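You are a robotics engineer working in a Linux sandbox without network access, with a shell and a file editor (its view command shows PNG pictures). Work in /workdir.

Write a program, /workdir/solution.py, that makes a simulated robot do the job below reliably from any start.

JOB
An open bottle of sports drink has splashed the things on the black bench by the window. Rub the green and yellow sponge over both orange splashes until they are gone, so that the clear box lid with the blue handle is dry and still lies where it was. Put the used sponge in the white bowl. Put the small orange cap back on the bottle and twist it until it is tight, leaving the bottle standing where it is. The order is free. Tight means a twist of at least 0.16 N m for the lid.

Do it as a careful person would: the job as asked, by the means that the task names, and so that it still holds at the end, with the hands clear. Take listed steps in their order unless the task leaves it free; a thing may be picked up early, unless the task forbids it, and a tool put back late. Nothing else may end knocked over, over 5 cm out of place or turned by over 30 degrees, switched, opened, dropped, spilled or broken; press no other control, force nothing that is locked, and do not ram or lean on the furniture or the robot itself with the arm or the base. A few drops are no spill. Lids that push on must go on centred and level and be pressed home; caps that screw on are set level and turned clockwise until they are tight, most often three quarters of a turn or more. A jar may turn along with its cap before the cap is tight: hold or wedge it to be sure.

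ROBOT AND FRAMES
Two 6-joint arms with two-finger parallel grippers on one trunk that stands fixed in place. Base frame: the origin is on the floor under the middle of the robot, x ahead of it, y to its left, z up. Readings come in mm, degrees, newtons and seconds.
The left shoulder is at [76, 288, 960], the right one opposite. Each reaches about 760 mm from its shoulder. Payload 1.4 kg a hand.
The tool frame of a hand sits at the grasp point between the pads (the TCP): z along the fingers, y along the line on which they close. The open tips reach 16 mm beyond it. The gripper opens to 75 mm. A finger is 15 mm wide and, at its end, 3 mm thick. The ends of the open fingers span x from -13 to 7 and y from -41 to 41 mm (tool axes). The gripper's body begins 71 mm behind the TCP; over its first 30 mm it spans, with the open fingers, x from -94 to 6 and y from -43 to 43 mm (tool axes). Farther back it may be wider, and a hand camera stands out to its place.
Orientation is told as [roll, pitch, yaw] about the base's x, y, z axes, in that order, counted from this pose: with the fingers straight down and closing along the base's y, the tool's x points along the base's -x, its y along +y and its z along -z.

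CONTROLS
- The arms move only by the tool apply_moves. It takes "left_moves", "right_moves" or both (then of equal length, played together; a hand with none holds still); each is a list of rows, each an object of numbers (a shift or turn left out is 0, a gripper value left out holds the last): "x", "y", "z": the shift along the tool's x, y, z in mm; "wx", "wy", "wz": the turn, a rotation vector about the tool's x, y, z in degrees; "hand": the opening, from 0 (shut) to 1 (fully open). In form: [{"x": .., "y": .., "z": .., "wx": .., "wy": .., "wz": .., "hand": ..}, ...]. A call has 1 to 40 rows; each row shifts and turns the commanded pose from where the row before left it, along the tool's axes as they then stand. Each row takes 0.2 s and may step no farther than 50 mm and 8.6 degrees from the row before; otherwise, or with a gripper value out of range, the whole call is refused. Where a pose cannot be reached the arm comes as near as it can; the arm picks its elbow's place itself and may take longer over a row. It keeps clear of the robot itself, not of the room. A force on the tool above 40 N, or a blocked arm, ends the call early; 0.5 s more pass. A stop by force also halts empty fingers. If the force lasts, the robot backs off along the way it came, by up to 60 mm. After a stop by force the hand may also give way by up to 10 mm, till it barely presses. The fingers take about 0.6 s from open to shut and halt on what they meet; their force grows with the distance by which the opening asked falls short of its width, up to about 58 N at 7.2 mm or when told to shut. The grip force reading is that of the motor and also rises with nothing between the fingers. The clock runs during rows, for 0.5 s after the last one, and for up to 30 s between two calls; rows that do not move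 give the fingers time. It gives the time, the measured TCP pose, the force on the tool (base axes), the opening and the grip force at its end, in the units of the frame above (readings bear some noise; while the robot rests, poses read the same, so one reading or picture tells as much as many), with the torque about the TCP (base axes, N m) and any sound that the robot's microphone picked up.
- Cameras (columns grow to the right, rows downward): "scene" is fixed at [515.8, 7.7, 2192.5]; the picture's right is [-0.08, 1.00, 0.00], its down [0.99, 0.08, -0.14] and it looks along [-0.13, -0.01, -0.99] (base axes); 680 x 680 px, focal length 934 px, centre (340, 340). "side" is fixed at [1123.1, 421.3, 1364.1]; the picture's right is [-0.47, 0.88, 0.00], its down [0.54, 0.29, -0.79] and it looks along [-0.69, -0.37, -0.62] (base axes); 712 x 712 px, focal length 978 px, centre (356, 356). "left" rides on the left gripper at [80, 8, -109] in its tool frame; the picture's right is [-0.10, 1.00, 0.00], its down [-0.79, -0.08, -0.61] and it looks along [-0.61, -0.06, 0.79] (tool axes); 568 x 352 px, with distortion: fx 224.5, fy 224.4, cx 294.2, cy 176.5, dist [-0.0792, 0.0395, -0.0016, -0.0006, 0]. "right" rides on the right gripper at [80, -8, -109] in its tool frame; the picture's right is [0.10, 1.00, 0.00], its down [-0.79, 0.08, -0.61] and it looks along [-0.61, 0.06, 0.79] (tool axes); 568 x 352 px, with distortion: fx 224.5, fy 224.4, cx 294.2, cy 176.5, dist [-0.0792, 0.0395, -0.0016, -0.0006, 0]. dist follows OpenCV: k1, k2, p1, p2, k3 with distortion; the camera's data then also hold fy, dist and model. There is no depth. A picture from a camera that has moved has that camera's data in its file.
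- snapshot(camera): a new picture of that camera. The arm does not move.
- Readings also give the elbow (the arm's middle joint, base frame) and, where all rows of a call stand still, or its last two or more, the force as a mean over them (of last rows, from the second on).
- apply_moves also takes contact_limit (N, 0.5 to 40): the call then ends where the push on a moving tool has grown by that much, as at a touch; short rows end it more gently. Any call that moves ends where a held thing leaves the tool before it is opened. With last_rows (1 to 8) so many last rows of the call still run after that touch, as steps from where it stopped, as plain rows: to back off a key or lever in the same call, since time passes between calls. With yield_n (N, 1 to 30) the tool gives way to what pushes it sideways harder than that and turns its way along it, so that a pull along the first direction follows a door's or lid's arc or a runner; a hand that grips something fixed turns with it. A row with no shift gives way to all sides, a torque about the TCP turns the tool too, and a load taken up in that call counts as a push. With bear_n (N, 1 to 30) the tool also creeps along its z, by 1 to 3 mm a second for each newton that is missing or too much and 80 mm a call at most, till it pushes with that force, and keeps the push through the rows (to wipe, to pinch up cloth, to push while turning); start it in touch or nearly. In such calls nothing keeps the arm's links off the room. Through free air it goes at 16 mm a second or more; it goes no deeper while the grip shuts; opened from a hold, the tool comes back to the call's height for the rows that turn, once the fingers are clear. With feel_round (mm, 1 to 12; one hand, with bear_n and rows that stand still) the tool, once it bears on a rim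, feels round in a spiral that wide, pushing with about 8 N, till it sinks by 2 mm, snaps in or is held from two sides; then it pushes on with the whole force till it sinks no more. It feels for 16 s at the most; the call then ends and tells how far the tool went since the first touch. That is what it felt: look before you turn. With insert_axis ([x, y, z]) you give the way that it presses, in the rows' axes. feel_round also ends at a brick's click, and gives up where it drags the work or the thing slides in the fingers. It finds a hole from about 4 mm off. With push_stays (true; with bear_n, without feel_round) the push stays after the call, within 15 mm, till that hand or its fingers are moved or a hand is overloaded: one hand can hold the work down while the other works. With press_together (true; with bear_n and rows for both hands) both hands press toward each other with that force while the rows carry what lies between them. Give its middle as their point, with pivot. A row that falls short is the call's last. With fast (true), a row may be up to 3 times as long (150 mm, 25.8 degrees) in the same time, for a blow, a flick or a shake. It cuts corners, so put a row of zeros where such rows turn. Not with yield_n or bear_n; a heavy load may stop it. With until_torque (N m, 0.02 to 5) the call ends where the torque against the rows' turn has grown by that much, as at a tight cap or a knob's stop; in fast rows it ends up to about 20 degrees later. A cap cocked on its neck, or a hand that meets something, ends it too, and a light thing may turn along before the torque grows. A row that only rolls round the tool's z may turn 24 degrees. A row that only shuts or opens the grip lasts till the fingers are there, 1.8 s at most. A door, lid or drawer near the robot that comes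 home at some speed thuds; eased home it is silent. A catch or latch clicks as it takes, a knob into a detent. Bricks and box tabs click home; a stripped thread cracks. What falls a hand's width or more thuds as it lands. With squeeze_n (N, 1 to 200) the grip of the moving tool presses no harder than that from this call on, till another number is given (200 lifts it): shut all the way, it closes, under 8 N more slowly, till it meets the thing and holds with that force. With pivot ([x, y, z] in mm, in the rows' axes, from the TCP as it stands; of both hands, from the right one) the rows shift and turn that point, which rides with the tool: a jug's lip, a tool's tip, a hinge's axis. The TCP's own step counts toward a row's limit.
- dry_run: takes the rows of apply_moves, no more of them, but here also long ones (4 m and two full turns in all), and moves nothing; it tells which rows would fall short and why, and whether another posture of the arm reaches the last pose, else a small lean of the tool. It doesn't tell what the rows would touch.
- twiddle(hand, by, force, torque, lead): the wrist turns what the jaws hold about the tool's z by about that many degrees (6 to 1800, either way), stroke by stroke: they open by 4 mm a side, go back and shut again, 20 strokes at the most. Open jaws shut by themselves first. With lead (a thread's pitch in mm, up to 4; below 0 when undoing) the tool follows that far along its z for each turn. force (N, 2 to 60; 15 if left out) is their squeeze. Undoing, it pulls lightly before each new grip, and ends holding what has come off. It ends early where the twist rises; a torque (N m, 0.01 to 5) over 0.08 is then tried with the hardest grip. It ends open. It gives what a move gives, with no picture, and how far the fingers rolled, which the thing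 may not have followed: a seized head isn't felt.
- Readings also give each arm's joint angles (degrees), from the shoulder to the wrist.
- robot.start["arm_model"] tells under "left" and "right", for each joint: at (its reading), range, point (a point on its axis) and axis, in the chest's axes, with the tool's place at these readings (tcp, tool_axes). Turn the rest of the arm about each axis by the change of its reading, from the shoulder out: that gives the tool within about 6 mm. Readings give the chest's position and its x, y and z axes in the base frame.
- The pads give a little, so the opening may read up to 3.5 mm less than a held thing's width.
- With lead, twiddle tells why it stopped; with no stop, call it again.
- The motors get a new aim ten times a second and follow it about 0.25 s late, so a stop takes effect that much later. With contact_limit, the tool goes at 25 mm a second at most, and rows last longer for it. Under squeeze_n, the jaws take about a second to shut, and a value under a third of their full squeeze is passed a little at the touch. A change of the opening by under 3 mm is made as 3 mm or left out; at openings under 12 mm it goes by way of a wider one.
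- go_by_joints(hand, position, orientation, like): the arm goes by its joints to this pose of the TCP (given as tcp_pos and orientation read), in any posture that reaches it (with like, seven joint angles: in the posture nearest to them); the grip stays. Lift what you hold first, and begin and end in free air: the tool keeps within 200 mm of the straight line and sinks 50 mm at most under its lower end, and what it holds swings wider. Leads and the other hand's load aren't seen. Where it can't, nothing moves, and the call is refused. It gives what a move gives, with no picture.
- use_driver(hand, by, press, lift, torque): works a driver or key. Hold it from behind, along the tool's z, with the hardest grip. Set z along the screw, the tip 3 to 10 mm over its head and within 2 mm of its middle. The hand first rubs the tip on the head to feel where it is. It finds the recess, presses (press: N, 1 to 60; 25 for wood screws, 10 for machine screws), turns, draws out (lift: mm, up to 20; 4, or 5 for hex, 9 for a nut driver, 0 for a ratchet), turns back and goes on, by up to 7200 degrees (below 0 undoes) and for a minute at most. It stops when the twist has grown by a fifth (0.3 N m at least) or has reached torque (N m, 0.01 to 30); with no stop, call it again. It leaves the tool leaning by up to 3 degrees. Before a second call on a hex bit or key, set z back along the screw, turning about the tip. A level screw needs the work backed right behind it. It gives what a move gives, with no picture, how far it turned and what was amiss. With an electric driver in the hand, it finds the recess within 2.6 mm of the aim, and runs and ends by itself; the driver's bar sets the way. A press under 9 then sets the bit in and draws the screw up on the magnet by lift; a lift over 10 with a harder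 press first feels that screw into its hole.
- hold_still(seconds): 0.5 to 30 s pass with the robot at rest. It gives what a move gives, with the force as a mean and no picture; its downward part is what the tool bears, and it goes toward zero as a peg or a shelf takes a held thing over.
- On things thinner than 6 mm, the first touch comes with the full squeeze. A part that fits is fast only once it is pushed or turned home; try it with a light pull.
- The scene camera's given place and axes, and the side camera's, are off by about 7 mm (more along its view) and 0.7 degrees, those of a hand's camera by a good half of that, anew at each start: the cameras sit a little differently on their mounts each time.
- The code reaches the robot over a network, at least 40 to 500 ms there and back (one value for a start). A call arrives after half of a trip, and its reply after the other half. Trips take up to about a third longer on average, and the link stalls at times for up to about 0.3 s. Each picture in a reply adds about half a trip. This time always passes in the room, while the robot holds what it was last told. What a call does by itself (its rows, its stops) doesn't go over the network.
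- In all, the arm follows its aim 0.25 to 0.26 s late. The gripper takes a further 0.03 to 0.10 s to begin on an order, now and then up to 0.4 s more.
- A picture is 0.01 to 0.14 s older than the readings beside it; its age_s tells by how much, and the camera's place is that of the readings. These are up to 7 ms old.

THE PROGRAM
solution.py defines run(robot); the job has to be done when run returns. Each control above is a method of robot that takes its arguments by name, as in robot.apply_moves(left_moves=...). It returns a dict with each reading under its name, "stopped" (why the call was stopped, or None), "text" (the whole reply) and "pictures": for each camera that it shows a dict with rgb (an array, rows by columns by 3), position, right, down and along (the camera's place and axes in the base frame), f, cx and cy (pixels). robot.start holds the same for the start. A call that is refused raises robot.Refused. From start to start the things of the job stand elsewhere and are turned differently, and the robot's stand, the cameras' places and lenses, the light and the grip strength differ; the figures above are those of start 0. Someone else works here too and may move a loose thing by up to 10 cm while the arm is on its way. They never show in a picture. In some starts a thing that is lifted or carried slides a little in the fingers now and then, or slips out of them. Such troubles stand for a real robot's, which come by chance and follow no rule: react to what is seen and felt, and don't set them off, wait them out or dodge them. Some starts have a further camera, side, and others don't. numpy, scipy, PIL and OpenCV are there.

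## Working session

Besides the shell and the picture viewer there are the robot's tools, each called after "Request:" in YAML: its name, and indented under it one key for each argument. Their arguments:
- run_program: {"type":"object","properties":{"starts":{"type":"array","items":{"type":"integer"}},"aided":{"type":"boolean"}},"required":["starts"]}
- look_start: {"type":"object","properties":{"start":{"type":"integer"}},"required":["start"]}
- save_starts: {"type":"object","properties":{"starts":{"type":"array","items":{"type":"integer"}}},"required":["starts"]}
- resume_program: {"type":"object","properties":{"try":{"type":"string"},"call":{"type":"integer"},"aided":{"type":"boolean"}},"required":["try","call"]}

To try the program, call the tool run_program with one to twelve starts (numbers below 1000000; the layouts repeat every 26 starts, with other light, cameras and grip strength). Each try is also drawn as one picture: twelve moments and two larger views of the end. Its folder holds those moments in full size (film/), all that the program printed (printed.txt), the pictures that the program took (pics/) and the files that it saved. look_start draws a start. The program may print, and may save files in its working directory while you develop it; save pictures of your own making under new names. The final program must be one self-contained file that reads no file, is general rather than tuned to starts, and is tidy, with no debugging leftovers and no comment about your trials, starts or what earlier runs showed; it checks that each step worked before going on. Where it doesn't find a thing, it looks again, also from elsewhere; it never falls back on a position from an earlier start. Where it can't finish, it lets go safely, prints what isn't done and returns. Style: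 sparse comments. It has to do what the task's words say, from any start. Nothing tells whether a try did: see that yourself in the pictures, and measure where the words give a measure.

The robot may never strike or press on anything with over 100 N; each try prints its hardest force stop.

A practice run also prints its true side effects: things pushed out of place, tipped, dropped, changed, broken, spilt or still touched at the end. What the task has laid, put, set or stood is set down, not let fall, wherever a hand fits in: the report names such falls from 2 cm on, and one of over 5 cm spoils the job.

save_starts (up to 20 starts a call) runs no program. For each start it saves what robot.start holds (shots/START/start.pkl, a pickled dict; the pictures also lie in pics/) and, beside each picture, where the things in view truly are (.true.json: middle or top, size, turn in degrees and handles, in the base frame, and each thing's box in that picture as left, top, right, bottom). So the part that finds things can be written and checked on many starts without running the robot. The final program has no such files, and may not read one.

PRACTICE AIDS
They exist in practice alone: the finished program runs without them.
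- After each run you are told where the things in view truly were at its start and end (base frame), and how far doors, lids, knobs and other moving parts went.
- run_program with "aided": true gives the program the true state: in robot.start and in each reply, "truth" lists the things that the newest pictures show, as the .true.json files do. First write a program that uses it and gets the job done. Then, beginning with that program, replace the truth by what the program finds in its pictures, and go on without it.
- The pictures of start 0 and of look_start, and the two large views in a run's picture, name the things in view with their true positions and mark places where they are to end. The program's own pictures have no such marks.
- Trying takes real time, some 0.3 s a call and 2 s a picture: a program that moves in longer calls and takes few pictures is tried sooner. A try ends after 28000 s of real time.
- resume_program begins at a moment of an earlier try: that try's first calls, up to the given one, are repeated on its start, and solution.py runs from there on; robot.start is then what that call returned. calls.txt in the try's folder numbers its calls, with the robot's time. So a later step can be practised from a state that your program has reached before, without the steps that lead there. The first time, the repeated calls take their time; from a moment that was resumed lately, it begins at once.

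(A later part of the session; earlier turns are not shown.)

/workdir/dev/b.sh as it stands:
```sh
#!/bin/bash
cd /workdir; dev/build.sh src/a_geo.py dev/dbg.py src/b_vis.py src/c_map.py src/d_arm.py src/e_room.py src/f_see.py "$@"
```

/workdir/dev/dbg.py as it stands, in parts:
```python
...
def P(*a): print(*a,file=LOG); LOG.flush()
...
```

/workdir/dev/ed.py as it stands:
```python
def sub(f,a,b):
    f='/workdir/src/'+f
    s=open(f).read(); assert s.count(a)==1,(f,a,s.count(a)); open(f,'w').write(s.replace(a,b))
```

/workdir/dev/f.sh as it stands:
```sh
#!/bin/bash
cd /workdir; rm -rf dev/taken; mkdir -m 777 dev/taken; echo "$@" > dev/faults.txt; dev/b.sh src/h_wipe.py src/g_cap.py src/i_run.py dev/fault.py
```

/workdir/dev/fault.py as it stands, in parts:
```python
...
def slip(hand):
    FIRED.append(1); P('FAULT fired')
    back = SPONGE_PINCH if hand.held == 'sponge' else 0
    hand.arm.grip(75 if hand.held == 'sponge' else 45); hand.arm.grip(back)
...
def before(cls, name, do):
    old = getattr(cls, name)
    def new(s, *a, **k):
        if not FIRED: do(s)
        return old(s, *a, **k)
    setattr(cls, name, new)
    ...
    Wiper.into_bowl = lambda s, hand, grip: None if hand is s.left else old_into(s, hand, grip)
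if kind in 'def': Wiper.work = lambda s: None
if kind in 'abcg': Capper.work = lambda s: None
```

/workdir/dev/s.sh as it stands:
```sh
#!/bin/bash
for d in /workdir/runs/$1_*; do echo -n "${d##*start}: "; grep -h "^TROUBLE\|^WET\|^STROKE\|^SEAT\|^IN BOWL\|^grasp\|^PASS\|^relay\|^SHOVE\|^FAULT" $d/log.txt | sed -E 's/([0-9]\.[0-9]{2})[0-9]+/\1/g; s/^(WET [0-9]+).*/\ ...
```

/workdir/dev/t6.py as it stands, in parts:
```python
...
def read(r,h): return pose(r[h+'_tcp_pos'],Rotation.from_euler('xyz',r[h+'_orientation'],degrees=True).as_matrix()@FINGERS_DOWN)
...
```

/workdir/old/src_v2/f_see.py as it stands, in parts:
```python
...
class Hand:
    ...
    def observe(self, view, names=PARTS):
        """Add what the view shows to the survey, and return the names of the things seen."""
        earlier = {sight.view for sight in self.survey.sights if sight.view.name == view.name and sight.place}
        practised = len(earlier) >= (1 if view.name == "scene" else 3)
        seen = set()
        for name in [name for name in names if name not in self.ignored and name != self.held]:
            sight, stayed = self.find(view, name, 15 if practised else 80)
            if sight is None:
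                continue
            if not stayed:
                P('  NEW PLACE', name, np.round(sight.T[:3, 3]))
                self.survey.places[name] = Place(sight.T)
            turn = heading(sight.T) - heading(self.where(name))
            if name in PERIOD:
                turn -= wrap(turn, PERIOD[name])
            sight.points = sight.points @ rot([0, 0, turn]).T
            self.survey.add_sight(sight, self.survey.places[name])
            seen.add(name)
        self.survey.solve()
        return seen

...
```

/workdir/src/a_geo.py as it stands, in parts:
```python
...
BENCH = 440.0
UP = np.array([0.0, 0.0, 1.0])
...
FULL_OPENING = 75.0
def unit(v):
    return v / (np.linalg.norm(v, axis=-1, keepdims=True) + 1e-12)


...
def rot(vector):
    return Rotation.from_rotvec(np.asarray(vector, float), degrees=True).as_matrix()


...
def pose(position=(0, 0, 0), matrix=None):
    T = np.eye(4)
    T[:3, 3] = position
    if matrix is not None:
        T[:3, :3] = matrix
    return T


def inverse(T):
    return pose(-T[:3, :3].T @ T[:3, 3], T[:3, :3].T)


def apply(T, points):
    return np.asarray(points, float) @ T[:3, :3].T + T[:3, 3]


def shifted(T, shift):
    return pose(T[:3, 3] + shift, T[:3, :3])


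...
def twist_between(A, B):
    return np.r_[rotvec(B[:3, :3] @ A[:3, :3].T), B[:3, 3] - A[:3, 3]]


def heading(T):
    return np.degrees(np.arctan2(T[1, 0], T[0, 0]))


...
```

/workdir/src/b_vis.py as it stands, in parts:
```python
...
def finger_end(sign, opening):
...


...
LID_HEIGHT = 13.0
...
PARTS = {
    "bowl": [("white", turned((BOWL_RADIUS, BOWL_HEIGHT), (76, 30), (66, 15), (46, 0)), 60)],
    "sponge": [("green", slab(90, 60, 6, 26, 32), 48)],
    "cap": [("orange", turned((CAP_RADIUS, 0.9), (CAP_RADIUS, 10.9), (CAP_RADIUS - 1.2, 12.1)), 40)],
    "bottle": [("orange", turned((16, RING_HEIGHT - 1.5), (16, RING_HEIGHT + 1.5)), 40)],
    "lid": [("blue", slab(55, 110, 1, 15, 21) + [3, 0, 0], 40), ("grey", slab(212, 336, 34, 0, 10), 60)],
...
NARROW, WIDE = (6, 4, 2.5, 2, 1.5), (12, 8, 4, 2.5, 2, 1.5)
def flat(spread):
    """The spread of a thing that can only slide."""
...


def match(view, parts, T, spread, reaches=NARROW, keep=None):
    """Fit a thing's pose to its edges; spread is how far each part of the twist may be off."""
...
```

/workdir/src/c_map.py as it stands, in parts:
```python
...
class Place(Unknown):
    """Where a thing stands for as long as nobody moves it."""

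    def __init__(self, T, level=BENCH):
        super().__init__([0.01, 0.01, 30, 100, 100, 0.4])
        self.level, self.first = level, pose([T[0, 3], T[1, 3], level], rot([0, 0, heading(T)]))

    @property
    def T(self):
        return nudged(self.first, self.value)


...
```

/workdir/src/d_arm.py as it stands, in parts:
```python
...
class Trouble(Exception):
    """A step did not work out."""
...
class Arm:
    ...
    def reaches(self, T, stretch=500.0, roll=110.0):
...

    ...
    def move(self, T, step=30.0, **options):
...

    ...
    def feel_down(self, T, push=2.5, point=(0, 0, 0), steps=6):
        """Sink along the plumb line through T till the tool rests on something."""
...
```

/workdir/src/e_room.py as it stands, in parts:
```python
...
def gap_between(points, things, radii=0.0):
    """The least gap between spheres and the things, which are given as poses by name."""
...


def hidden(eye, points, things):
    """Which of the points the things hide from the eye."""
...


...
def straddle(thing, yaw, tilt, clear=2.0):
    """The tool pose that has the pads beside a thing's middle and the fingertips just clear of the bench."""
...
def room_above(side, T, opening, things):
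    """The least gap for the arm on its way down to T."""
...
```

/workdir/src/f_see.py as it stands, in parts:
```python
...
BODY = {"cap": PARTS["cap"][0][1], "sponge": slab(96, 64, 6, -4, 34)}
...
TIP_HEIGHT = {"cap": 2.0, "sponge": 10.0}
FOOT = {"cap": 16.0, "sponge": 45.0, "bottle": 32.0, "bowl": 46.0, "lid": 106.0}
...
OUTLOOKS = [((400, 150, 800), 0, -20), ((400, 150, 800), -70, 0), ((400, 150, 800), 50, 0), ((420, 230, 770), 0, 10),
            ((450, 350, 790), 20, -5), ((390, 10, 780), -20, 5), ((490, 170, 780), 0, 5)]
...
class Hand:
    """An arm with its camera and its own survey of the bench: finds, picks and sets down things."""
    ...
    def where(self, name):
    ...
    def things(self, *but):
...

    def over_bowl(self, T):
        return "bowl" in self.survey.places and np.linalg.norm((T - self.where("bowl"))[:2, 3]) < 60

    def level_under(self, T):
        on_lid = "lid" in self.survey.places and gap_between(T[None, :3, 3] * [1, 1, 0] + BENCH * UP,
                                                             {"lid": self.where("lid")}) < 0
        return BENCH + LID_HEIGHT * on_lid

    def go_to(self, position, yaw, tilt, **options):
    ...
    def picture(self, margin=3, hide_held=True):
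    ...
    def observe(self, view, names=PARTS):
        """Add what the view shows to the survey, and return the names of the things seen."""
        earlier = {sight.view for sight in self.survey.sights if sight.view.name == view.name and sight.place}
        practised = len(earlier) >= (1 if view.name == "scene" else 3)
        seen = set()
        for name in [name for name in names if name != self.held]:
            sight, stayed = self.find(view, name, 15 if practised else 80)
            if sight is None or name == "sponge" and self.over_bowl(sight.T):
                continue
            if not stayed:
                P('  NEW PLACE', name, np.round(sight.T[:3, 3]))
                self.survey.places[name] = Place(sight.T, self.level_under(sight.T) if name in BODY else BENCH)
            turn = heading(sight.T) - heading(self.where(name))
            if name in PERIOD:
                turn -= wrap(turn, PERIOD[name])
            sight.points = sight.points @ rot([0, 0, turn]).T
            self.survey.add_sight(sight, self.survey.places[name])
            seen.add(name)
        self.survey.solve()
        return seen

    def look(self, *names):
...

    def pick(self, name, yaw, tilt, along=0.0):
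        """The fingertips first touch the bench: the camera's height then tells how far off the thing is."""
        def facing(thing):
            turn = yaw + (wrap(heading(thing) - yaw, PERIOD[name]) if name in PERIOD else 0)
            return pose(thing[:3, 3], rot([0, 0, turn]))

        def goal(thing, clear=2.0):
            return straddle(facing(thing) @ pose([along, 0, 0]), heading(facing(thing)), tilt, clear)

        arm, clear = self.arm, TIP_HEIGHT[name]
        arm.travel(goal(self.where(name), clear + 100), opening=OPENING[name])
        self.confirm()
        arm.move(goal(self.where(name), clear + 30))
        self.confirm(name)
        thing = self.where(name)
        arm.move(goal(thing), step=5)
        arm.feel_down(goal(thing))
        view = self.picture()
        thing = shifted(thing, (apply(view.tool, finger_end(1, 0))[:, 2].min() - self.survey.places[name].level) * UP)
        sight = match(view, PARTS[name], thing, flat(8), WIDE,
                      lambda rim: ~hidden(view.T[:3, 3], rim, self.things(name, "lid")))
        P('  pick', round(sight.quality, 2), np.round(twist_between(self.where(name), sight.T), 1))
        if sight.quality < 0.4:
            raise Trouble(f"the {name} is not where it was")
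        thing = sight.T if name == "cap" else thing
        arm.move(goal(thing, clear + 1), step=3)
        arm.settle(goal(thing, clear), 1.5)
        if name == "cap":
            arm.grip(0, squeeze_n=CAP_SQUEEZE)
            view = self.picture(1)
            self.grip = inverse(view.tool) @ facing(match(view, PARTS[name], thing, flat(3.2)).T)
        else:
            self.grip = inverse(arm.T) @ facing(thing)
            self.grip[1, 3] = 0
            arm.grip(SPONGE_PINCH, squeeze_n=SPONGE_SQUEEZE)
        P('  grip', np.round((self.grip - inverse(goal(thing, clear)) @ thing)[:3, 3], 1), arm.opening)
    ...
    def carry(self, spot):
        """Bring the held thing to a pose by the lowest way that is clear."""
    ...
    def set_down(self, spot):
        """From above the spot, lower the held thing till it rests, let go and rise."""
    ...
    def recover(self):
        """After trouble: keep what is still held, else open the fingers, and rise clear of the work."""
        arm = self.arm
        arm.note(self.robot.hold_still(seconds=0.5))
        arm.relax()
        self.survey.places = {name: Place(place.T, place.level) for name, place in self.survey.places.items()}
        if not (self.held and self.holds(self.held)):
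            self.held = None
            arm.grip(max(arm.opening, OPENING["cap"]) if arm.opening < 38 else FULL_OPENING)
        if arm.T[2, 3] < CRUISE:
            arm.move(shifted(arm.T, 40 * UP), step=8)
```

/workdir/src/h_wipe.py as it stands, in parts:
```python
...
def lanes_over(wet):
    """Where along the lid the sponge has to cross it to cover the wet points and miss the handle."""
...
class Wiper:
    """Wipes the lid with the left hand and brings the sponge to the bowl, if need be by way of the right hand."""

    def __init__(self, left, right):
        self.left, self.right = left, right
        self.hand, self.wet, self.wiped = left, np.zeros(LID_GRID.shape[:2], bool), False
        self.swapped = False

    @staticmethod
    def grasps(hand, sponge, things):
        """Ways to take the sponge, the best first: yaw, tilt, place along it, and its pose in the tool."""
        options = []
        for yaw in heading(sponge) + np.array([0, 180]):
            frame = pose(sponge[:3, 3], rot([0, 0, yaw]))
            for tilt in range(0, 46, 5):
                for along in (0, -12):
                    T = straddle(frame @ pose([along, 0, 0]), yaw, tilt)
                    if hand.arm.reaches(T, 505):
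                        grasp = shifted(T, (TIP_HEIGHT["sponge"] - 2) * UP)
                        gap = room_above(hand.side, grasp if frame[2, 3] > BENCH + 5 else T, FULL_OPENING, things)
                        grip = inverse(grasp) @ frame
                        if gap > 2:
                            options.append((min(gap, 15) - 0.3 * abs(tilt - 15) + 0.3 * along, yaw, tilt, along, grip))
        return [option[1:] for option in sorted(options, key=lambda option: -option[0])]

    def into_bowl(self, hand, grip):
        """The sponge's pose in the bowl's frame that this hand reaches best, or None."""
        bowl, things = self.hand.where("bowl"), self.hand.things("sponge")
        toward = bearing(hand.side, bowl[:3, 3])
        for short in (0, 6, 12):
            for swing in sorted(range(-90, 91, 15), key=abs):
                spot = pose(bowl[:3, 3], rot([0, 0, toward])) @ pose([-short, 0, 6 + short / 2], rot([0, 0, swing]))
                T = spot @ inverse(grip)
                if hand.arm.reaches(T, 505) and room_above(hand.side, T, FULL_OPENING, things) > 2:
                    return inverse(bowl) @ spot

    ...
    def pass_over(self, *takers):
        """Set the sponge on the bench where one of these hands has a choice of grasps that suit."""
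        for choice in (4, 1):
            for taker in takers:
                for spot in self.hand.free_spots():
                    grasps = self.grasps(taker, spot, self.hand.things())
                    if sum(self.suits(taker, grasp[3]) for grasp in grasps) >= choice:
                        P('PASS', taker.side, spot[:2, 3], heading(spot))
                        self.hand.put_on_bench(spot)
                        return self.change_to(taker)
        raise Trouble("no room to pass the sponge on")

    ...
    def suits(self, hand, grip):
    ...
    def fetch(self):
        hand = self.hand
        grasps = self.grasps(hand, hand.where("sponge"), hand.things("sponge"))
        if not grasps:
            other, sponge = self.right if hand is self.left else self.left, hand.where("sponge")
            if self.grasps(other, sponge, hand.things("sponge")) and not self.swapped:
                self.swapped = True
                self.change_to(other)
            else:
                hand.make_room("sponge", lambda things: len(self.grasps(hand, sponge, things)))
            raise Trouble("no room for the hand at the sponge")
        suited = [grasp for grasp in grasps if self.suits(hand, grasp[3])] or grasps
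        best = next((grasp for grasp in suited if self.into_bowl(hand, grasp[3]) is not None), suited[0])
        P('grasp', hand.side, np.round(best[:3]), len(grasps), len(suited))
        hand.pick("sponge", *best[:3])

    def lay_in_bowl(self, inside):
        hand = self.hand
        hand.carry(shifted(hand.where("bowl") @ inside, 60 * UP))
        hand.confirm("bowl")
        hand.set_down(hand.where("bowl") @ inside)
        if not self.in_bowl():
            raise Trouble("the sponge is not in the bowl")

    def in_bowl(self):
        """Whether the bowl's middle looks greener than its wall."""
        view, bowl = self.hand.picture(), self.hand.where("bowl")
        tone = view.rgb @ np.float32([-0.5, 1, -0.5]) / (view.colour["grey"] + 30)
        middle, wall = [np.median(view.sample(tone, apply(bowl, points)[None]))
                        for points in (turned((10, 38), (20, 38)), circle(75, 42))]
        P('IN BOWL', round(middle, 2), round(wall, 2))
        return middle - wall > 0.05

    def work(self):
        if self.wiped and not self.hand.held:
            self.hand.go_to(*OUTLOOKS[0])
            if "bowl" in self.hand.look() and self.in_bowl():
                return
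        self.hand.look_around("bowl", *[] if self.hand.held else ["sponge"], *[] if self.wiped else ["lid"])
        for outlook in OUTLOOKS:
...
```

Request:
run_program:
  starts: [132,135,140,163,138,139,141,142]
  aided: true

```text
start 132: the program ran to its end; ended at 146 s after 96 calls; force stops 0; side effects: none; picture: runs/034_start132/film.png
truly, at the start (base frame, mm): sponge middle [447.0, 146.0, 456.0]; plastic bowl middle [441.0, -18.0, 463.0], turned 92.0 degrees; orange sports drink bottle middle [397.0, -209.0, 546.0], turned 55.0 degrees; lid middle [530.0, -150.0, 447.0], turned 90.0 degrees
truly, at the end (base frame, mm): sponge middle [441.0, -16.0, 464.0]; plastic bowl middle [441.0, -18.0, 463.0], turned 92.0 degrees; orange sports drink bottle middle [397.0, -209.0, 546.0], turned 55.0 degrees; bench box carry handle middle [483.0, 380.0, 458.0], turned to -0.0 degrees (shut 0.0, open 92.0); box lid middle [470.0, 380.0, 447.0], turned 90.0 degrees
truly, parts that move: bench box carry handle turns from 0 (shut) to 92 (open) degrees: -0 at the start, -0 to -0 on the way, -0 at the end; bench box left latch turns from 0 (shut) to 150 (open) degrees: 148 at the start, 148 to 148 on the way, 148 at the end
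trouble: the sponge is not in the fingers

start 135: the program ran to its end; ended at 279 s after 198 calls; force stops 0; side effects: none; picture: runs/034_start135/film.png
truly, at the start (base frame, mm): sponge middle [491.0, 133.0, 456.0]; plastic bowl middle [489.0, -27.0, 463.0], turned -87.0 degrees; orange sports drink bottle middle [407.0, -173.0, 546.0], turned -3.0 degrees; bench box carry handle middle [483.0, 380.0, 458.0], turned to -0.0 degrees (shut 0.0, open 92.0); box lid middle [470.0, 380.0, 447.0], turned 90.0 degrees
truly, at the end (base frame, mm): sponge middle [491.0, 133.0, 456.0]; plastic bowl middle [489.0, -27.0, 463.0], turned -87.0 degrees; orange sports drink bottle middle [402.0, -173.0, 546.0], turned -5.0 degrees; lid middle [402.0, -173.0, 650.0], turned -139.0 degrees; bench box carry handle middle [483.0, 380.0, 458.0], turned to -0.0 degrees (shut 0.0, open 92.0); box lid middle [470.0, 380.0, 447.0], turned 90.0 degrees
truly, parts that move: bench box carry handle turns from 0 (shut) to 92 (open) degrees: -0 at the start, -0 to -0 on the way, -0 at the end
Not done: the lid is not dry.
trouble: the cap is not in the fingers

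start 140: the program ran to its end; ended at 238 s after 172 calls; force stops 0; side effects: none; picture: runs/034_start140/film.png
truly, at the start (base frame, mm): sponge middle [427.0, 144.0, 456.0]; plastic bowl middle [470.0, -10.0, 463.0], turned 90.0 degrees; orange sports drink bottle middle [408.0, -163.0, 546.0], turned -115.0 degrees; bench box carry handle middle [483.0, 380.0, 458.0], turned to -0.0 degrees (shut 0.0, open 92.0); box lid middle [470.0, 380.0, 447.0], turned 90.0 degrees; lid middle [530.0, -150.0, 447.0], turned 90.0 degrees; window bench middle [472.0, 237.0, 220.0], turned 90.0 degrees
truly, at the end (base frame, mm): sponge middle [427.0, 144.0, 456.0]; plastic bowl middle [470.0, -10.0, 463.0], turned 90.0 degrees; orange sports drink bottle middle [405.0, -163.0, 546.0], turned -119.0 degrees; lid middle [405.0, -163.0, 650.0], turned -114.0 degrees; bench box carry handle middle [483.0, 380.0, 458.0], turned to -0.0 degrees (shut 0.0, open 92.0); box lid middle [470.0, 380.0, 447.0], turned 90.0 degrees
truly, parts that move: bench box carry handle turns from 0 (shut) to 92 (open) degrees: -0 at the start, -0 to -0 on the way, -0 at the end
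Not done: the lid is not dry.
trouble: the cap is not in the fingers

start 163: the program ran to its end; ended at 256 s after 151 calls; force stops 0; side effects: sponge was dropped, not set down; sponge was let fall 6 cm into its place; picture: runs/034_start163/film.png
truly, at the start (base frame, mm): sponge middle [384.0, 141.0, 456.0]; plastic bowl middle [420.0, -10.0, 463.0], turned 90.0 degrees; orange sports drink bottle middle [365.0, -169.0, 546.0], turned -76.0 degrees; lid middle [480.0, -150.0, 447.0], turned 90.0 degrees; bench box carry handle middle [433.0, 380.0, 458.0], turned to -0.0 degrees (shut 0.0, open 92.0); box lid middle [420.0, 380.0, 447.0], turned 90.0 degrees
truly, at the end (base frame, mm): sponge middle [405.0, 177.0, 456.0]; plastic bowl middle [420.0, -10.0, 463.0], turned 90.0 degrees; orange sports drink bottle middle [365.0, -169.0, 546.0], turned -76.0 degrees; bench box carry handle middle [433.0, 380.0, 458.0], turned to -0.0 degrees (shut 0.0, open 92.0); box lid middle [420.0, 380.0, 447.0], turned 90.0 degrees
truly, parts that move: bench box carry handle turns from 0 (shut) to 92 (open) degrees: -0 at the start, -0 to -0 on the way, -0 at the end; bench box right latch turns from 0 (shut) to 150 (open) degrees: 148 at the start, 148 to 148 on the way, 148 at the end; bench box left latch turns from 0 (shut) to 150 (open) degrees: 148 at the start, 148 to 148 on the way, 148 at the end
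trouble: the sponge is not in the fingers
trouble: no room for the hand at the sponge
trouble: no room for the hand at the sponge
trouble: no room for the hand at the sponge
trouble: no room for the hand at the sponge
trouble: no room for the hand at the sponge
trouble: no room for the hand at the sponge
trouble: no room for the hand at the sponge
Not done: the sponge is not in the bowl (no room for the hand at the sponge).

start 138: the program ran to its end; ended at 257 s after 180 calls; force stops 0; side effects: none; picture: runs/034_start138/film.png
truly, at the start (base frame, mm): sponge middle [473.0, 145.0, 456.0]; plastic bowl middle [476.0, -17.0, 463.0], turned -86.0 degrees; orange sports drink bottle middle [386.0, -278.0, 546.0], turned 110.0 degrees; bench box carry handle middle [433.0, 380.0, 458.0], turned to -0.0 degrees (shut 0.0, open 92.0); box lid middle [420.0, 380.0, 447.0], turned 90.0 degrees
truly, at the end (base frame, mm): sponge middle [473.0, 145.0, 456.0]; plastic bowl middle [429.0, -49.0, 463.0], turned -85.0 degrees; orange sports drink bottle middle [383.0, -278.0, 546.0], turned 106.0 degrees; lid middle [383.0, -278.0, 650.0], turned 127.0 degrees; bench box carry handle middle [433.0, 380.0, 458.0], turned to -0.0 degrees (shut 0.0, open 92.0); box lid middle [420.0, 380.0, 447.0], turned 90.0 degrees
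truly, parts that move: bench box carry handle turns from 0 (shut) to 92 (open) degrees: -0 at the start, -0 to -0 on the way, -0 at the end
Not done: the lid is not dry.
trouble: things are not where they were

start 139: the program ran to its end; ended at 221 s after 153 calls; force stops 0; side effects: none; picture: runs/034_start139/film.png
truly, at the start (base frame, mm): sponge middle [439.0, 28.0, 456.0]; plastic bowl middle [452.0, -124.0, 463.0], turned 172.0 degrees; orange sports drink bottle middle [406.0, -277.0, 546.0], turned -30.0 degrees
truly, at the end (base frame, mm): sponge middle [439.0, 28.0, 456.0]; plastic bowl middle [453.0, -124.0, 463.0], turned 173.0 degrees; orange sports drink bottle middle [405.0, -276.0, 546.0], turned -31.0 degrees; lid middle [405.0, -276.0, 650.0], turned -61.0 degrees; bench box carry handle middle [433.0, 280.0, 458.0], turned to -0.0 degrees (shut 0.0, open 92.0); box lid middle [420.0, 280.0, 447.0], turned 90.0 degrees; storage box middle [420.0, 600.0, 520.0], turned 180.0 degrees
truly, parts that move: bench box carry handle turns from 0 (shut) to 92 (open) degrees: -0 at the start, -0 to -0 on the way, -0 at the end; bench box right latch turns from 0 (shut) to 150 (open) degrees: 148 at the start, 148 to 148 on the way, 148 at the end
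Not done: the lid is not dry.

start 141: the program ran to its end; ended at 270 s after 181 calls; force stops 0; side effects: sponge was let fall 2 cm into its place; picture: runs/034_start141/film.png
truly, at the start (base frame, mm): sponge middle [510.0, 99.0, 456.0]; plastic bowl middle [478.0, -50.0, 463.0], turned 176.0 degrees; orange sports drink bottle middle [381.0, -296.0, 546.0], turned -94.0 degrees; bench box carry handle middle [483.0, 330.0, 458.0], turned to -0.0 degrees (shut 0.0, open 92.0); box lid middle [470.0, 330.0, 447.0], turned 90.0 degrees
truly, at the end (base frame, mm): sponge middle [448.0, 346.0, 475.0]; plastic bowl middle [478.0, -50.0, 463.0], turned 176.0 degrees; orange sports drink bottle middle [381.0, -296.0, 546.0], turned -94.0 degrees; bench box carry handle middle [484.0, 330.0, 458.0], turned to -0.0 degrees (shut 0.0, open 92.0); box lid middle [471.0, 330.0, 447.0], turned 90.0 degrees
truly, parts that move: bench box carry handle turns from 0 (shut) to 92 (open) degrees: -0 at the start, -0 to -0 on the way, -0 at the end; bench box left latch turns from 0 (shut) to 150 (open) degrees: 148 at the start, 148 to 148 on the way, 148 at the end
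trouble: the sponge is not in the fingers
trouble: the sponge is not where it was
trouble: the sponge is not where it was
trouble: the sponge is not where it was
trouble: the sponge is not where it was
trouble: the sponge is not where it was
trouble: the sponge is not where it was
trouble: the sponge is not where it was
Not done: the lid is not dry.
Not done: the sponge is not in the bowl (the sponge is not where it was).

start 142: the program ran to its end; ended at 250 s after 148 calls; force stops 0; side effects: none; picture: runs/034_start142/film.png
truly, at the start (base frame, mm): sponge middle [470.0, 50.0, 456.0]; plastic bowl middle [477.0, -106.0, 463.0], turned -84.0 degrees; orange sports drink bottle middle [379.0, -306.0, 546.0], turned -130.0 degrees; lid middle [530.0, -250.0, 447.0], turned 90.0 degrees
truly, at the end (base frame, mm): sponge middle [477.0, -105.0, 463.0]; plastic bowl middle [477.0, -106.0, 463.0], turned -84.0 degrees; orange sports drink bottle middle [379.0, -306.0, 546.0], turned -130.0 degrees; bench box carry handle middle [483.0, 280.0, 458.0], turned to -0.0 degrees (shut 0.0, open 92.0); box lid middle [470.0, 280.0, 447.0], turned 90.0 degrees
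truly, parts that move: bench box carry handle turns from 0 (shut) to 92 (open) degrees: -0 at the start, -0 to -0 on the way, -0 at the end; bench box right latch turns from 0 (shut) to 150 (open) degrees: 148 at the start, 148 to 148 on the way, 148 at the end; bench box left latch turns from 0 (shut) to 150 (open) degrees: 148 at the start, 148 to 148 on the way, 148 at the end
```

```bash
cd /workdir; dev/s.sh 034 | cut -c1-420; awk '/^TROUBLE the sponge is not in/{f=1} f{print; n++} n>75{exit}' runs/034_start141/log.txt | grep -v "pred [blc]\|cand [blc]\|feel" | sed 's/ F \[.*op/ op/; s/{.hand.*} t/t/' | cut -c1-150 | head -44
```

```text
132: FAULT a;WET 933;g left [345. 15. 0.] 19 17;WET 1227;FAULT fired;TROUBLE the sponge is not in the fingers;g left [-0. 15. 0.] 20 17;WET 0;B 0.26 -0.01;

135: FAULT e;g 33.58 70 40;relay 51.9 [ 533.11 -181.41];g 51.9 30 20;FAULT fired;TROUBLE the cap is not in the fingers;g 24.15 100 0;s;S;st 161 0.0;st 261 0.0;st 273 0.33;

138: FAULT f1;FAULT crowd 131.0 False;g 50.49 90 20;TROUBLE things are not where they were;g 47.20 70 5;s;S;st 160 0.0;st 263 0.0;st 276 0.27;

139: FAULT f2;FAULT crowd 128.0 True;SHOVE [ 477. -237. 482.] [ 464. -202. 482.] [(25, arra;g 32.99 -30 0;S;st 166 0.0;st 260 0.0;st 273 0.26;

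140: FAULT d;g 50.97 40 20;FAULT fired;TROUBLE the cap is not in the fingers;g 48.95 40 20;s;S;st 161 0.0;st 258 0.0;st 271 0.26;

141: FAULT b;WET 933;g left [-1. 25. 0.] 14 13;FAULT fired;WET 1288;TROUBLE the sponge is not in the fingers;g left [ -1. 20. -12.] 8 7;TROUBLE the sponge is not where it was;g left [ -3. 20. -12.] 12 11;TROUBLE the sponge is not where it was;g left [ -3. 20. -12.] 8 8;TROUBLE the sponge is not where it was;g left [ -2. 20. -12.] 9 9;TROUBLE the sponge is not where it was;g left [ -2. 20. -12.] 9 9;TROUBLE the sponge

142: FAULT g;WET 1040;g left [270. 25. 0.] 9 9;WET 1338;WET 0;PASS right [410.42 47.02] -5.82;g right [-6. 25. 0.] 10 10;B 0.23 -0.0;

163: FAULT c;WET 580;g left [27. 15. 0.] 20 18;WET 1184;WET 0;FAULT fired;TROUBLE the sponge is not in the fingers;B -0.0 -0.0;TROUBLE no room for the hand at the sponge;B -0.0 -0.0;TROUBLE no room for the hand at the sponge;B -0.0 0.0;TROUBLE no room for the hand at the sponge;B -0.0 0.0;TROUBLE no room for the hand at the sponge;B -0.0 0.0;TROUBLE no room for the hand at the sponge;B -0.0 0.0;TROUBLE no room for th

TROUBLE the sponge is not in the fingers
#45 hold_still r 0 {'seconds': 0.5} t75 [327 -330.9 847.2] [-0.2 0.4 0] op 75.0 0.0  (447,346,475) (478,-50,463,176,0) 
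#46 go_by_joints l 0 t76 [521.8 226.3 514.8] [-1.3 -30.9 2.5] op 32.9 0.1  (447,346,475) (478,-50,463,176,0) 
#47  l 1  t77 [521.7 226.1 514.6] [-1.3 -30.9 2.5] op 54.9 0.1  (447,346,475) (478,-50,463,176,0) 
#48  l 9  t79 [520.9 226.5 552.8] [-1.2 -30.5 2.5] op 54.9 0.1  (447,346,475) (478,-50,463,176,0) 
#49 snap left
    cand sponge 0.34 0.62 [464. 369.] False
#50 snap scene
    cand sponge 0.9 0.93 [416. 351.] False
  NEW PLACE sponge [407. 342. 484.]
#51  l 11  t83 [519.3 225.9 781.9] [-1.1 -30.3 2.4] op 54.9 0.1  (447,346,475) (478,-50,463,176,0) 
#52  l 13  t87 [424.8 140.3 797.5] [-0.8 14.6 0.4] op 54.9 0.0  (447,346,475) (478,-50,463,176,0) 
#53 snap left
    pred sponge 0.5 24 48 [ 0.9 -0.4 -0.  -0.3 -3.   5.5]
    cand sponge 0.89 0.96 [416. 348.] True
#54 snap scene
    pred sponge 0.5 24 48 [ 0.3 -0.2 -0.7 -1.7 -1.5 -0.6]
    cand sponge 0.76 0.48 [413. 348.] True
grasp left [ -1.  20. -12.] 8 7
#55  l 11  t91 [429.8 351.1 780.4] [1.1 -24.8 0.1] op 74.9 0.0  (447,346,475) (478,-50,463,176,0) 
#56  l 10  t94 [428.1 352 581.1] [1.1 -24.5 -0.2] op 74.9 0.1  (447,346,475) (478,-50,463,176,0) 
#57 snap left
    pred sponge 0.75 36 48 [ 0.3 -2.5 -1.6 -4.5  1.2 15.2]
#58  l 6  t96 [425.7 352.3 517.9] [1.3 -25.1 -0.7] op 74.9 0.1  (447,346,475) (478,-50,463,176,0) 
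#59 snap left
    pred sponge 0.67 32 48 [ 1.  -2.8 -1.  -4.5  2.5  7.4]
#60  l 11  t100 [423.2 352.1 482.8] [1.8 -25.5 -1.7] op 74.9 0.0  (447,346,475) (478,-50,463,176,0) 
#61  l 3  t101 [418.1 351.5 478.5] [1.5 -24.8 -1.4] op 74.9 0.2  (447,346,475) (478,-50,463,176,0) 
#62  l 3  t102 [417.2 350.8 475.7] [1.7 -24.7 -1.5] op 74.9 0.0  (447,346,475) (478,-50,463,176,0) 
```

```bash
cd /workdir; grep -n "  pick" runs/034_start141/log.txt | head -3; n=$(grep -B3 -m1 "TROUBLE no room" runs/034_start163/log.txt | head -1); grep -B14 -m1 "TROUBLE no room" runs/034_start163/log.txt | grep "snap\|sponge" | cut -c1-100;  python dev/pic.py 034_start141 3 0.75 53 59 64 034_start163:97 034_start163:100 034_start141:50
```

```text
113:  pick 0.94 [ 0.  -0.  -0.  -1.8 -1.6 -2. ]
218:  pick 0.21 [ 0.  -0.  -0.  -0.4 -1.4 -3.5]
280:  pick 0.21 [ 0.  -0.  -0.   1.8 -2.5 -7. ]
#95 snap left
#96 snap left
    pred sponge 0.98 47 48 [ 0.2 -0.3 -0.  -0.7 -0.3  8.6]
#97 snap scene
    pred sponge 0.81 39 48 [ 0.6 -0.5 -0.2 -1.5 -1.4  5.2]
TROUBLE no room for the hand at the sponge
```

View /workdir/dev/m0.png

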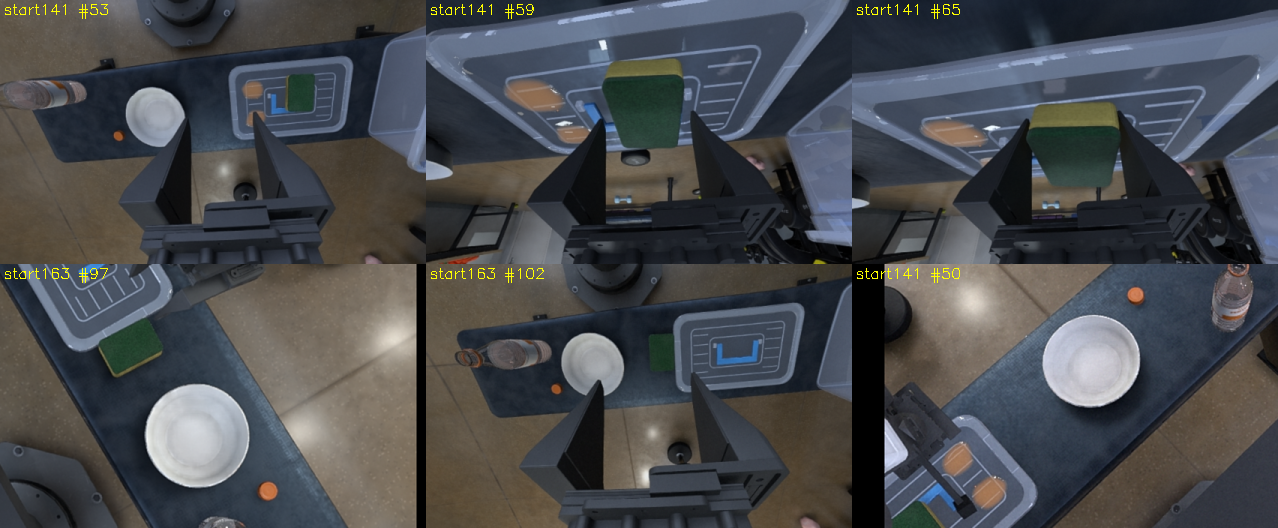

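```bash
cd /workdir/dev; python - <<'E'
from ed import sub
f='c_map.py'
sub(f,'''    """Where a thing stands for as long as nobody moves it."""

    def __init__(self, T, level=BENCH):
        super().__init__([0.01, 0.01, 30, 100, 100, 0.4])
        self.level, self.first = level, pose([T[0, 3], T[1, 3], level], rot([0, 0, heading(T)]))
''','''    """Where a thing stands for as long as nobody moves it; a perched one lies on another."""

    def __init__(self, T, perched=False):
        super().__init__([6, 6, 30, 100, 100, 10] if perched else [0.01, 0.01, 30, 100, 100, 0.4])
        self.perched, self.first = perched, pose([T[0, 3], T[1, 3], BENCH + 12 * perched], rot([0, 0, heading(T)]))
''')
f='f_see.py'
sub(f,'''    def over_bowl(self, T):
        return "bowl" in self.survey.places and np.linalg.norm((T - self.where("bowl"))[:2, 3]) < 60

    def level_under(self, T):
        on_lid = "lid" in self.survey.places and gap_between(T[None, :3, 3] * [1, 1, 0] + BENCH * UP,
                                                             {"lid": self.where("lid")}) < 0
        return BENCH + LID_HEIGHT * on_lid
''','''    def perched(self, name, T):
        """Whether a thing seen at T lies on the lid or in the bowl."""
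        under = {other: place for other, place in self.things().items() if other in ("lid", "bowl")}
        return name in BODY and gap_between(np.array([[T[0, 3], T[1, 3], BENCH]]), under) < FOOT[name] / 2
''')
sub(f,'''if sight is None or name == "sponge" and self.over_bowl(sight.T):''','if sight is None:')
sub(f,'Place(sight.T, self.level_under(sight.T) if name in BODY else BENCH)','Place(sight.T, self.perched(name, sight.T))')
sub(f,'Place(place.T, place.level)','Place(place.T, place.perched)')
sub(f,'''    def pick(self, name, yaw, tilt, along=0.0):
        """The fingertips first touch the bench: the camera's height then tells how far off the thing is."""
''','''    def pick(self, name, yaw, tilt, along=0.0, higher=0.0):
        """Where they can, the fingertips first touch the bench: the camera's height then tells how far off the thing is."""
''')
sub(f,'arm, clear = self.arm, TIP_HEIGHT[name]\n','arm, clear = self.arm, TIP_HEIGHT[name] + higher\n')
sub(f,'''        thing = self.where(name)
        arm.move(goal(thing), step=5)
        arm.feel_down(goal(thing))
        view = self.picture()
        thing = shifted(thing, (apply(view.tool, finger_end(1, 0))[:, 2].min() - self.survey.places[name].level) * UP)
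        sight = match(view, PARTS[name], thing, flat(8), WIDE,
                      lambda rim: ~hidden(view.T[:3, 3], rim, self.things(name, "lid")))
        P('  pick', round(sight.quality, 2), np.round(twist_between(self.where(name), sight.T), 1))
        if sight.quality < 0.4:
            raise Trouble(f"the {name} is not where it was")
        thing = sight.T if name == "cap" else thing
        arm.move(goal(thing, clear + 1), step=3)
''','''        thing = self.where(name)
        if not higher and not self.survey.places[name].perched:
            arm.move(goal(thing), step=5)
            arm.feel_down(goal(thing))
            view = self.picture()
            thing = shifted(thing, (apply(view.tool, finger_end(1, 0))[:, 2].min() - BENCH) * UP)
            sight = match(view, PARTS[name], thing, flat(8) if name == "cap" else np.array([4, 4, 4, 8, 8, 4]), WIDE,
                          lambda rim: ~hidden(view.T[:3, 3], rim, self.things(name, "lid")))
            P('  pick', round(sight.quality, 2), np.round(twist_between(self.where(name), sight.T), 1))
            if sight.quality < 0.4:
                raise Trouble(f"the {name} is not where it was")
            thing = sight.T if name == "cap" else thing
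        arm.move(goal(thing, clear + 1), step=3)
''')
f='h_wipe.py'
s=open('/workdir/src/h_wipe.py').read()
a=s.index('    @staticmethod\n    def grasps'); b=s.index('    def into_bowl')
sub(f,s[a:b],'''    @staticmethod
    def grasps(hand, sponge, things):
        """Ways to take the sponge, the best first: its pose in the tool, and what Hand.pick needs."""
        options = []
        for higher in (0, 8):
            for yaw, tilt, along in product(heading(sponge) + np.array([0, 180]), range(0, 46, 5), (0, -12)):
                frame = pose(sponge[:3, 3], rot([0, 0, yaw]))
                T = straddle(frame @ pose([along, 0, 0]), yaw, tilt, TIP_HEIGHT["sponge"] + higher)
                lowest = T if higher or hand.perched("sponge", sponge) else shifted(T, -8 * UP)
                gap = room_above(hand.side, lowest, FULL_OPENING, things) if hand.arm.reaches(lowest, 505) else 0
                if gap > 2:
                    merit = min(gap, 15) - 0.3 * abs(tilt - 15) + 0.3 * along
                    options.append((merit, inverse(T) @ frame, (yaw, tilt, along, higher)))
            if options:
                break
        return [option[1:] for option in sorted(options, key=lambda option: -option[0])]

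''')
sub(f,'sum(self.suits(taker, grasp[3]) for grasp in grasps)','sum(self.suits(taker, grip) for grip, _ in grasps)')
sub(f,'''        suited = [grasp for grasp in grasps if self.suits(hand, grasp[3])] or grasps
        best = next((grasp for grasp in suited if self.into_bowl(hand, grasp[3]) is not None), suited[0])
        P('grasp', hand.side, np.round(best[:3]), len(grasps), len(suited))
        hand.pick("sponge", *best[:3])
''','''        suited = [(grip, way) for grip, way in grasps if self.suits(hand, grip)] or grasps
        way = next((way for grip, way in suited if self.into_bowl(hand, grip) is not None), suited[0][1])
        P('grasp', hand.side, np.round(way), len(grasps), len(suited))
        hand.pick("sponge", *way)
''')
sub(f,'''        hand.set_down(hand.where("bowl") @ inside)
        if not self.in_bowl():
            raise Trouble("the sponge is not in the bowl")

    def in_bowl(self):
        """Whether the bowl's middle looks greener than its wall."""
        view, bowl = self.hand.picture(), self.hand.where("bowl")
''','''        hand.set_down(hand.where("bowl") @ inside)
        view, bowl = hand.picture(), hand.where("bowl")
''')
sub(f,'''        return middle - wall > 0.05

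    def work(self):
        if self.wiped and not self.hand.held:
            self.hand.go_to(*OUTLOOKS[0])
            if "bowl" in self.hand.look() and self.in_bowl():
                return
''','''        if middle < wall + 0.05:
            raise Trouble("the sponge is not in the bowl")

    def work(self):
''')
sub(f,'''    def lay_in_bowl(self, inside):
''','''    def lay_in_bowl(self, inside):
        """Afterwards the bowl's middle has to look greener than its wall."""
''')
E
python - <<'E'
s=open('/workdir/dev/fault.py').read()
s=s.replace("if kind in 'def'","""if kind == 'h':
    def above(s):
        h = s.hand; h.carry(shifted(h.where('bowl') @ s.into_bowl(h, h.grip), 60 * UP)); slip(h)
    before(Wiper, 'lay_in_bowl', above)
if kind == 'i':
    def rim(s):
        h = s.hand; T = h.arm.T @ h.grip; B = h.where('bowl')
        h.carry(pose([*(B[:2, 3] + 70 * unit((T - B)[:2, 3])), BENCH + 66], T[:3, :3])); slip(h)
    before(Wiper, 'lay_in_bowl', rim)
if kind == 'j':
    def edge(s):
        h = s.hand; h.carry(s.on_lid(-20, 165 * np.sign(lanes_over(s.wet)[0]), 25)); slip(h)
    before(Wiper, 'wipe', edge)
if kind in 'def'""").replace("'abcg'","'abcghij'")
open('/workdir/dev/fault.py','w').write(s)
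E
./f.sh b c1 h1 h2 i1 i2 j c2
```

```text
1616 solution.py
```

Request:
run_program:
  starts: [163,141,143,144,145,147,148,149]
  aided: true

```text
start 163: the program ran to its end; ended at 203 s after 104 calls; force stops 0; side effects: none; picture: runs/035_start163/film.png
truly, at the start (base frame, mm): sponge middle [384.0, 141.0, 456.0]; plastic bowl middle [420.0, -10.0, 463.0], turned 90.0 degrees; orange sports drink bottle middle [365.0, -169.0, 546.0], turned -76.0 degrees; lid middle [480.0, -150.0, 447.0], turned 90.0 degrees; bench box carry handle middle [433.0, 380.0, 458.0], turned to -0.0 degrees (shut 0.0, open 92.0); box lid middle [420.0, 380.0, 447.0], turned 90.0 degrees
truly, at the end (base frame, mm): sponge middle [419.0, -11.0, 463.0]; plastic bowl middle [420.0, -10.0, 463.0], turned 90.0 degrees; orange sports drink bottle middle [365.0, -169.0, 546.0], turned -76.0 degrees; bench box carry handle middle [433.0, 380.0, 458.0], turned to -0.0 degrees (shut 0.0, open 92.0); box lid middle [420.0, 380.0, 447.0], turned 90.0 degrees
truly, parts that move: bench box carry handle turns from 0 (shut) to 92 (open) degrees: -0 at the start, -0 to -0 on the way, -0 at the end; bench box right latch turns from 0 (shut) to 150 (open) degrees: 148 at the start, 148 to 148 on the way, 148 at the end; bench box left latch turns from 0 (shut) to 150 (open) degrees: 148 at the start, 148 to 148 on the way, 148 at the end
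trouble: stopped in row 1 (left hand): the held thing left the tool; the commanded pose is now the measured one

start 141: the program ran to its end; ended at 482 s after 281 calls; force stops 0; side effects: none; picture: runs/035_start141/film.png
truly, at the start (base frame, mm): sponge middle [510.0, 99.0, 456.0]; plastic bowl middle [478.0, -50.0, 463.0], turned 176.0 degrees; orange sports drink bottle middle [381.0, -296.0, 546.0], turned -94.0 degrees; bench box carry handle middle [483.0, 330.0, 458.0], turned to -0.0 degrees (shut 0.0, open 92.0); box lid middle [470.0, 330.0, 447.0], turned 90.0 degrees
truly, at the end (base frame, mm): sponge middle [482.0, -52.0, 465.0]; plastic bowl middle [477.0, -49.0, 463.0], turned 176.0 degrees; orange sports drink bottle middle [381.0, -296.0, 546.0], turned -94.0 degrees; bench box carry handle middle [482.0, 330.0, 458.0], turned to -0.0 degrees (shut 0.0, open 92.0); box lid middle [469.0, 330.0, 447.0], turned 90.0 degrees
truly, parts that move: bench box carry handle turns from 0 (shut) to 92 (open) degrees: -0 at the start, -0 to -0 on the way, -0 at the end; bench box left latch turns from 0 (shut) to 150 (open) degrees: 148 at the start, 148 to 148 on the way, 148 at the end
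trouble: the sponge is not in the fingers
trouble: things are not where they were
trouble: the hand is not where it was sent
Not done: the lid is not dry.

start 143: the program ran to its end; ended at 228 s after 125 calls; force stops 0; side effects: none; picture: runs/035_start143/film.png
truly, at the start (base frame, mm): sponge middle [490.0, 57.0, 456.0]; plastic bowl middle [411.0, -113.0, 463.0], turned -169.0 degrees; orange sports drink bottle middle [395.0, -341.0, 546.0], turned -84.0 degrees; storage box middle [470.0, 600.0, 520.0], turned -180.0 degrees; lid middle [530.0, -250.0, 447.0], turned 90.0 degrees; bench box carry handle middle [483.0, 280.0, 458.0], turned to -0.0 degrees (shut 0.0, open 92.0); box lid middle [470.0, 280.0, 447.0], turned 90.0 degrees
truly, at the end (base frame, mm): sponge middle [410.0, -110.0, 464.0]; plastic bowl middle [411.0, -113.0, 463.0], turned -169.0 degrees; orange sports drink bottle middle [395.0, -341.0, 546.0], turned -84.0 degrees; bench box carry handle middle [483.0, 280.0, 458.0], turned to -0.0 degrees (shut 0.0, open 92.0); box lid middle [470.0, 280.0, 447.0], turned 90.0 degrees
truly, parts that move: bench box carry handle turns from 0 (shut) to 92 (open) degrees: -0 at the start, -0 to -0 on the way, -0 at the end; bench box left latch turns from 0 (shut) to 150 (open) degrees: 148 at the start, 148 to 148 on the way, 148 at the end
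trouble: the sponge is not in the fingers

start 144: the program ran to its end; ended at 166 s after 102 calls; force stops 0; side effects: none; picture: runs/035_start144/film.png
truly, at the start (base frame, mm): sponge middle [563.0, 111.0, 456.0]; plastic bowl middle [448.0, -39.0, 463.0], turned 174.0 degrees; orange sports drink bottle middle [439.0, -245.0, 546.0], turned 167.0 degrees; lid middle [530.0, -200.0, 447.0], turned 90.0 degrees
truly, at the end (base frame, mm): sponge middle [452.0, -43.0, 463.0]; plastic bowl middle [452.0, -43.0, 463.0], turned 172.0 degrees; orange sports drink bottle middle [439.0, -245.0, 546.0], turned 167.0 degrees; bench box carry handle middle [483.0, 330.0, 458.0], turned to -0.0 degrees (shut 0.0, open 92.0); box lid middle [470.0, 330.0, 447.0], turned 90.0 degrees; bench box right latch middle [297.0, 650.0, 559.0], turned to 148.0 degrees (shut 0.0, open 150.0)
truly, parts that move: bench box carry handle turns from 0 (shut) to 92 (open) degrees: -0 at the start, -0 to -0 on the way, -0 at the end; bench box right latch turns from 0 (shut) to 150 (open) degrees: 148 at the start, 148 to 148 on the way, 148 at the end; bench box left latch turns from 0 (shut) to 150 (open) degrees: 148 at the start, 148 to 148 on the way, 148 at the end

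start 145: the program ran to its end; ended at 194 s after 126 calls; force stops 0; side effects: none; picture: runs/035_start145/film.png
truly, at the start (base frame, mm): sponge middle [482.0, 151.0, 456.0]; plastic bowl middle [494.0, -2.0, 463.0], turned -90.0 degrees; orange sports drink bottle middle [425.0, -253.0, 546.0], turned -119.0 degrees; bench box carry handle middle [483.0, 380.0, 458.0], turned to -0.0 degrees (shut 0.0, open 92.0); box lid middle [470.0, 380.0, 447.0], turned 90.0 degrees
truly, at the end (base frame, mm): sponge middle [489.0, 4.0, 465.0]; plastic bowl middle [494.0, -2.0, 463.0], turned -90.0 degrees; orange sports drink bottle middle [425.0, -253.0, 546.0], turned -119.0 degrees; bench box carry handle middle [483.0, 380.0, 458.0], turned to -0.0 degrees (shut 0.0, open 92.0); box lid middle [470.0, 380.0, 447.0], turned 90.0 degrees
truly, parts that move: bench box carry handle turns from 0 (shut) to 92 (open) degrees: -0 at the start, -0 to -0 on the way, -0 at the end; bench box left latch turns from 0 (shut) to 150 (open) degrees: 148 at the start, 148 to 148 on the way, 148 at the end
trouble: the sponge is not in the fingers

start 147: the program ran to its end; ended at 190 s after 123 calls; force stops 0; side effects: none; picture: runs/035_start147/film.png
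truly, at the start (base frame, mm): sponge middle [491.0, 99.0, 456.0]; plastic bowl middle [388.0, -64.0, 463.0], turned -87.0 degrees; orange sports drink bottle middle [358.0, -225.0, 546.0], turned -31.0 degrees; lid middle [480.0, -200.0, 447.0], turned 90.0 degrees; bench box carry handle middle [433.0, 330.0, 458.0], turned to -0.0 degrees (shut 0.0, open 92.0); box lid middle [420.0, 330.0, 447.0], turned 90.0 degrees
truly, at the end (base frame, mm): sponge middle [392.0, -68.0, 464.0]; plastic bowl middle [390.0, -66.0, 463.0], turned -87.0 degrees; orange sports drink bottle middle [358.0, -225.0, 546.0], turned -31.0 degrees; bench box carry handle middle [433.0, 330.0, 458.0], turned to -0.0 degrees (shut 0.0, open 92.0); box lid middle [420.0, 330.0, 447.0], turned 90.0 degrees; lid middle [480.0, -200.0, 447.0], turned 90.0 degrees
truly, parts that move: bench box carry handle turns from 0 (shut) to 92 (open) degrees: -0 at the start, -0 to -0 on the way, -0 at the end; bench box right latch turns from 0 (shut) to 150 (open) degrees: 148 at the start, 148 to 148 on the way, 148 at the end; bench box left latch turns from 0 (shut) to 150 (open) degrees: 148 at the start, 148 to 148 on the way, 148 at the end
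trouble: the sponge is not in the fingers

start 148: the program ran to its end; ended at 271 s after 152 calls; force stops 0; side effects: none; picture: runs/035_start148/film.png
truly, at the start (base frame, mm): sponge middle [392.0, 75.0, 456.0]; plastic bowl middle [537.0, -63.0, 463.0], turned 87.0 degrees; orange sports drink bottle middle [450.0, -250.0, 546.0], turned 146.0 degrees; lid middle [530.0, -200.0, 447.0], turned 90.0 degrees
truly, at the end (base frame, mm): sponge middle [538.0, -62.0, 464.0]; plastic bowl middle [537.0, -63.0, 463.0], turned 87.0 degrees; orange sports drink bottle middle [450.0, -250.0, 546.0], turned 146.0 degrees; bench box carry handle middle [483.0, 330.0, 458.0], turned to -0.0 degrees (shut 0.0, open 92.0); box lid middle [470.0, 330.0, 447.0], turned 90.0 degrees
truly, parts that move: bench box carry handle turns from 0 (shut) to 92 (open) degrees: -0 at the start, -0 to -0 on the way, -0 at the end; bench box left latch turns from 0 (shut) to 150 (open) degrees: 148 at the start, 148 to 148 on the way, 148 at the end
trouble: the sponge is not in the fingers

start 149: the program ran to its end; ended at 197 s after 125 calls; force stops 0; side effects: sponge was dropped, not set down; sponge was let fall 6 cm into its place; picture: runs/035_start149/film.png
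truly, at the start (base frame, mm): sponge middle [492.0, 99.0, 456.0]; plastic bowl middle [394.0, -59.0, 463.0], turned -91.0 degrees; orange sports drink bottle middle [373.0, -312.0, 546.0], turned 81.0 degrees; bench box carry handle middle [483.0, 330.0, 458.0], turned to -0.0 degrees (shut 0.0, open 92.0); box lid middle [470.0, 330.0, 447.0], turned 90.0 degrees
truly, at the end (base frame, mm): sponge middle [396.0, -58.0, 463.0]; plastic bowl middle [394.0, -59.0, 463.0], turned -91.0 degrees; orange sports drink bottle middle [373.0, -312.0, 546.0], turned 81.0 degrees; bench box carry handle middle [483.0, 330.0, 458.0], turned to -0.0 degrees (shut 0.0, open 92.0); box lid middle [470.0, 330.0, 447.0], turned 90.0 degrees
truly, parts that move: bench box carry handle turns from 0 (shut) to 92 (open) degrees: -0 at the start, -0 to -0 on the way, -0 at the end; bench box left latch turns from 0 (shut) to 150 (open) degrees: 148 at the start, 148 to 148 on the way, 148 at the end
trouble: the sponge is not in the fingers
```

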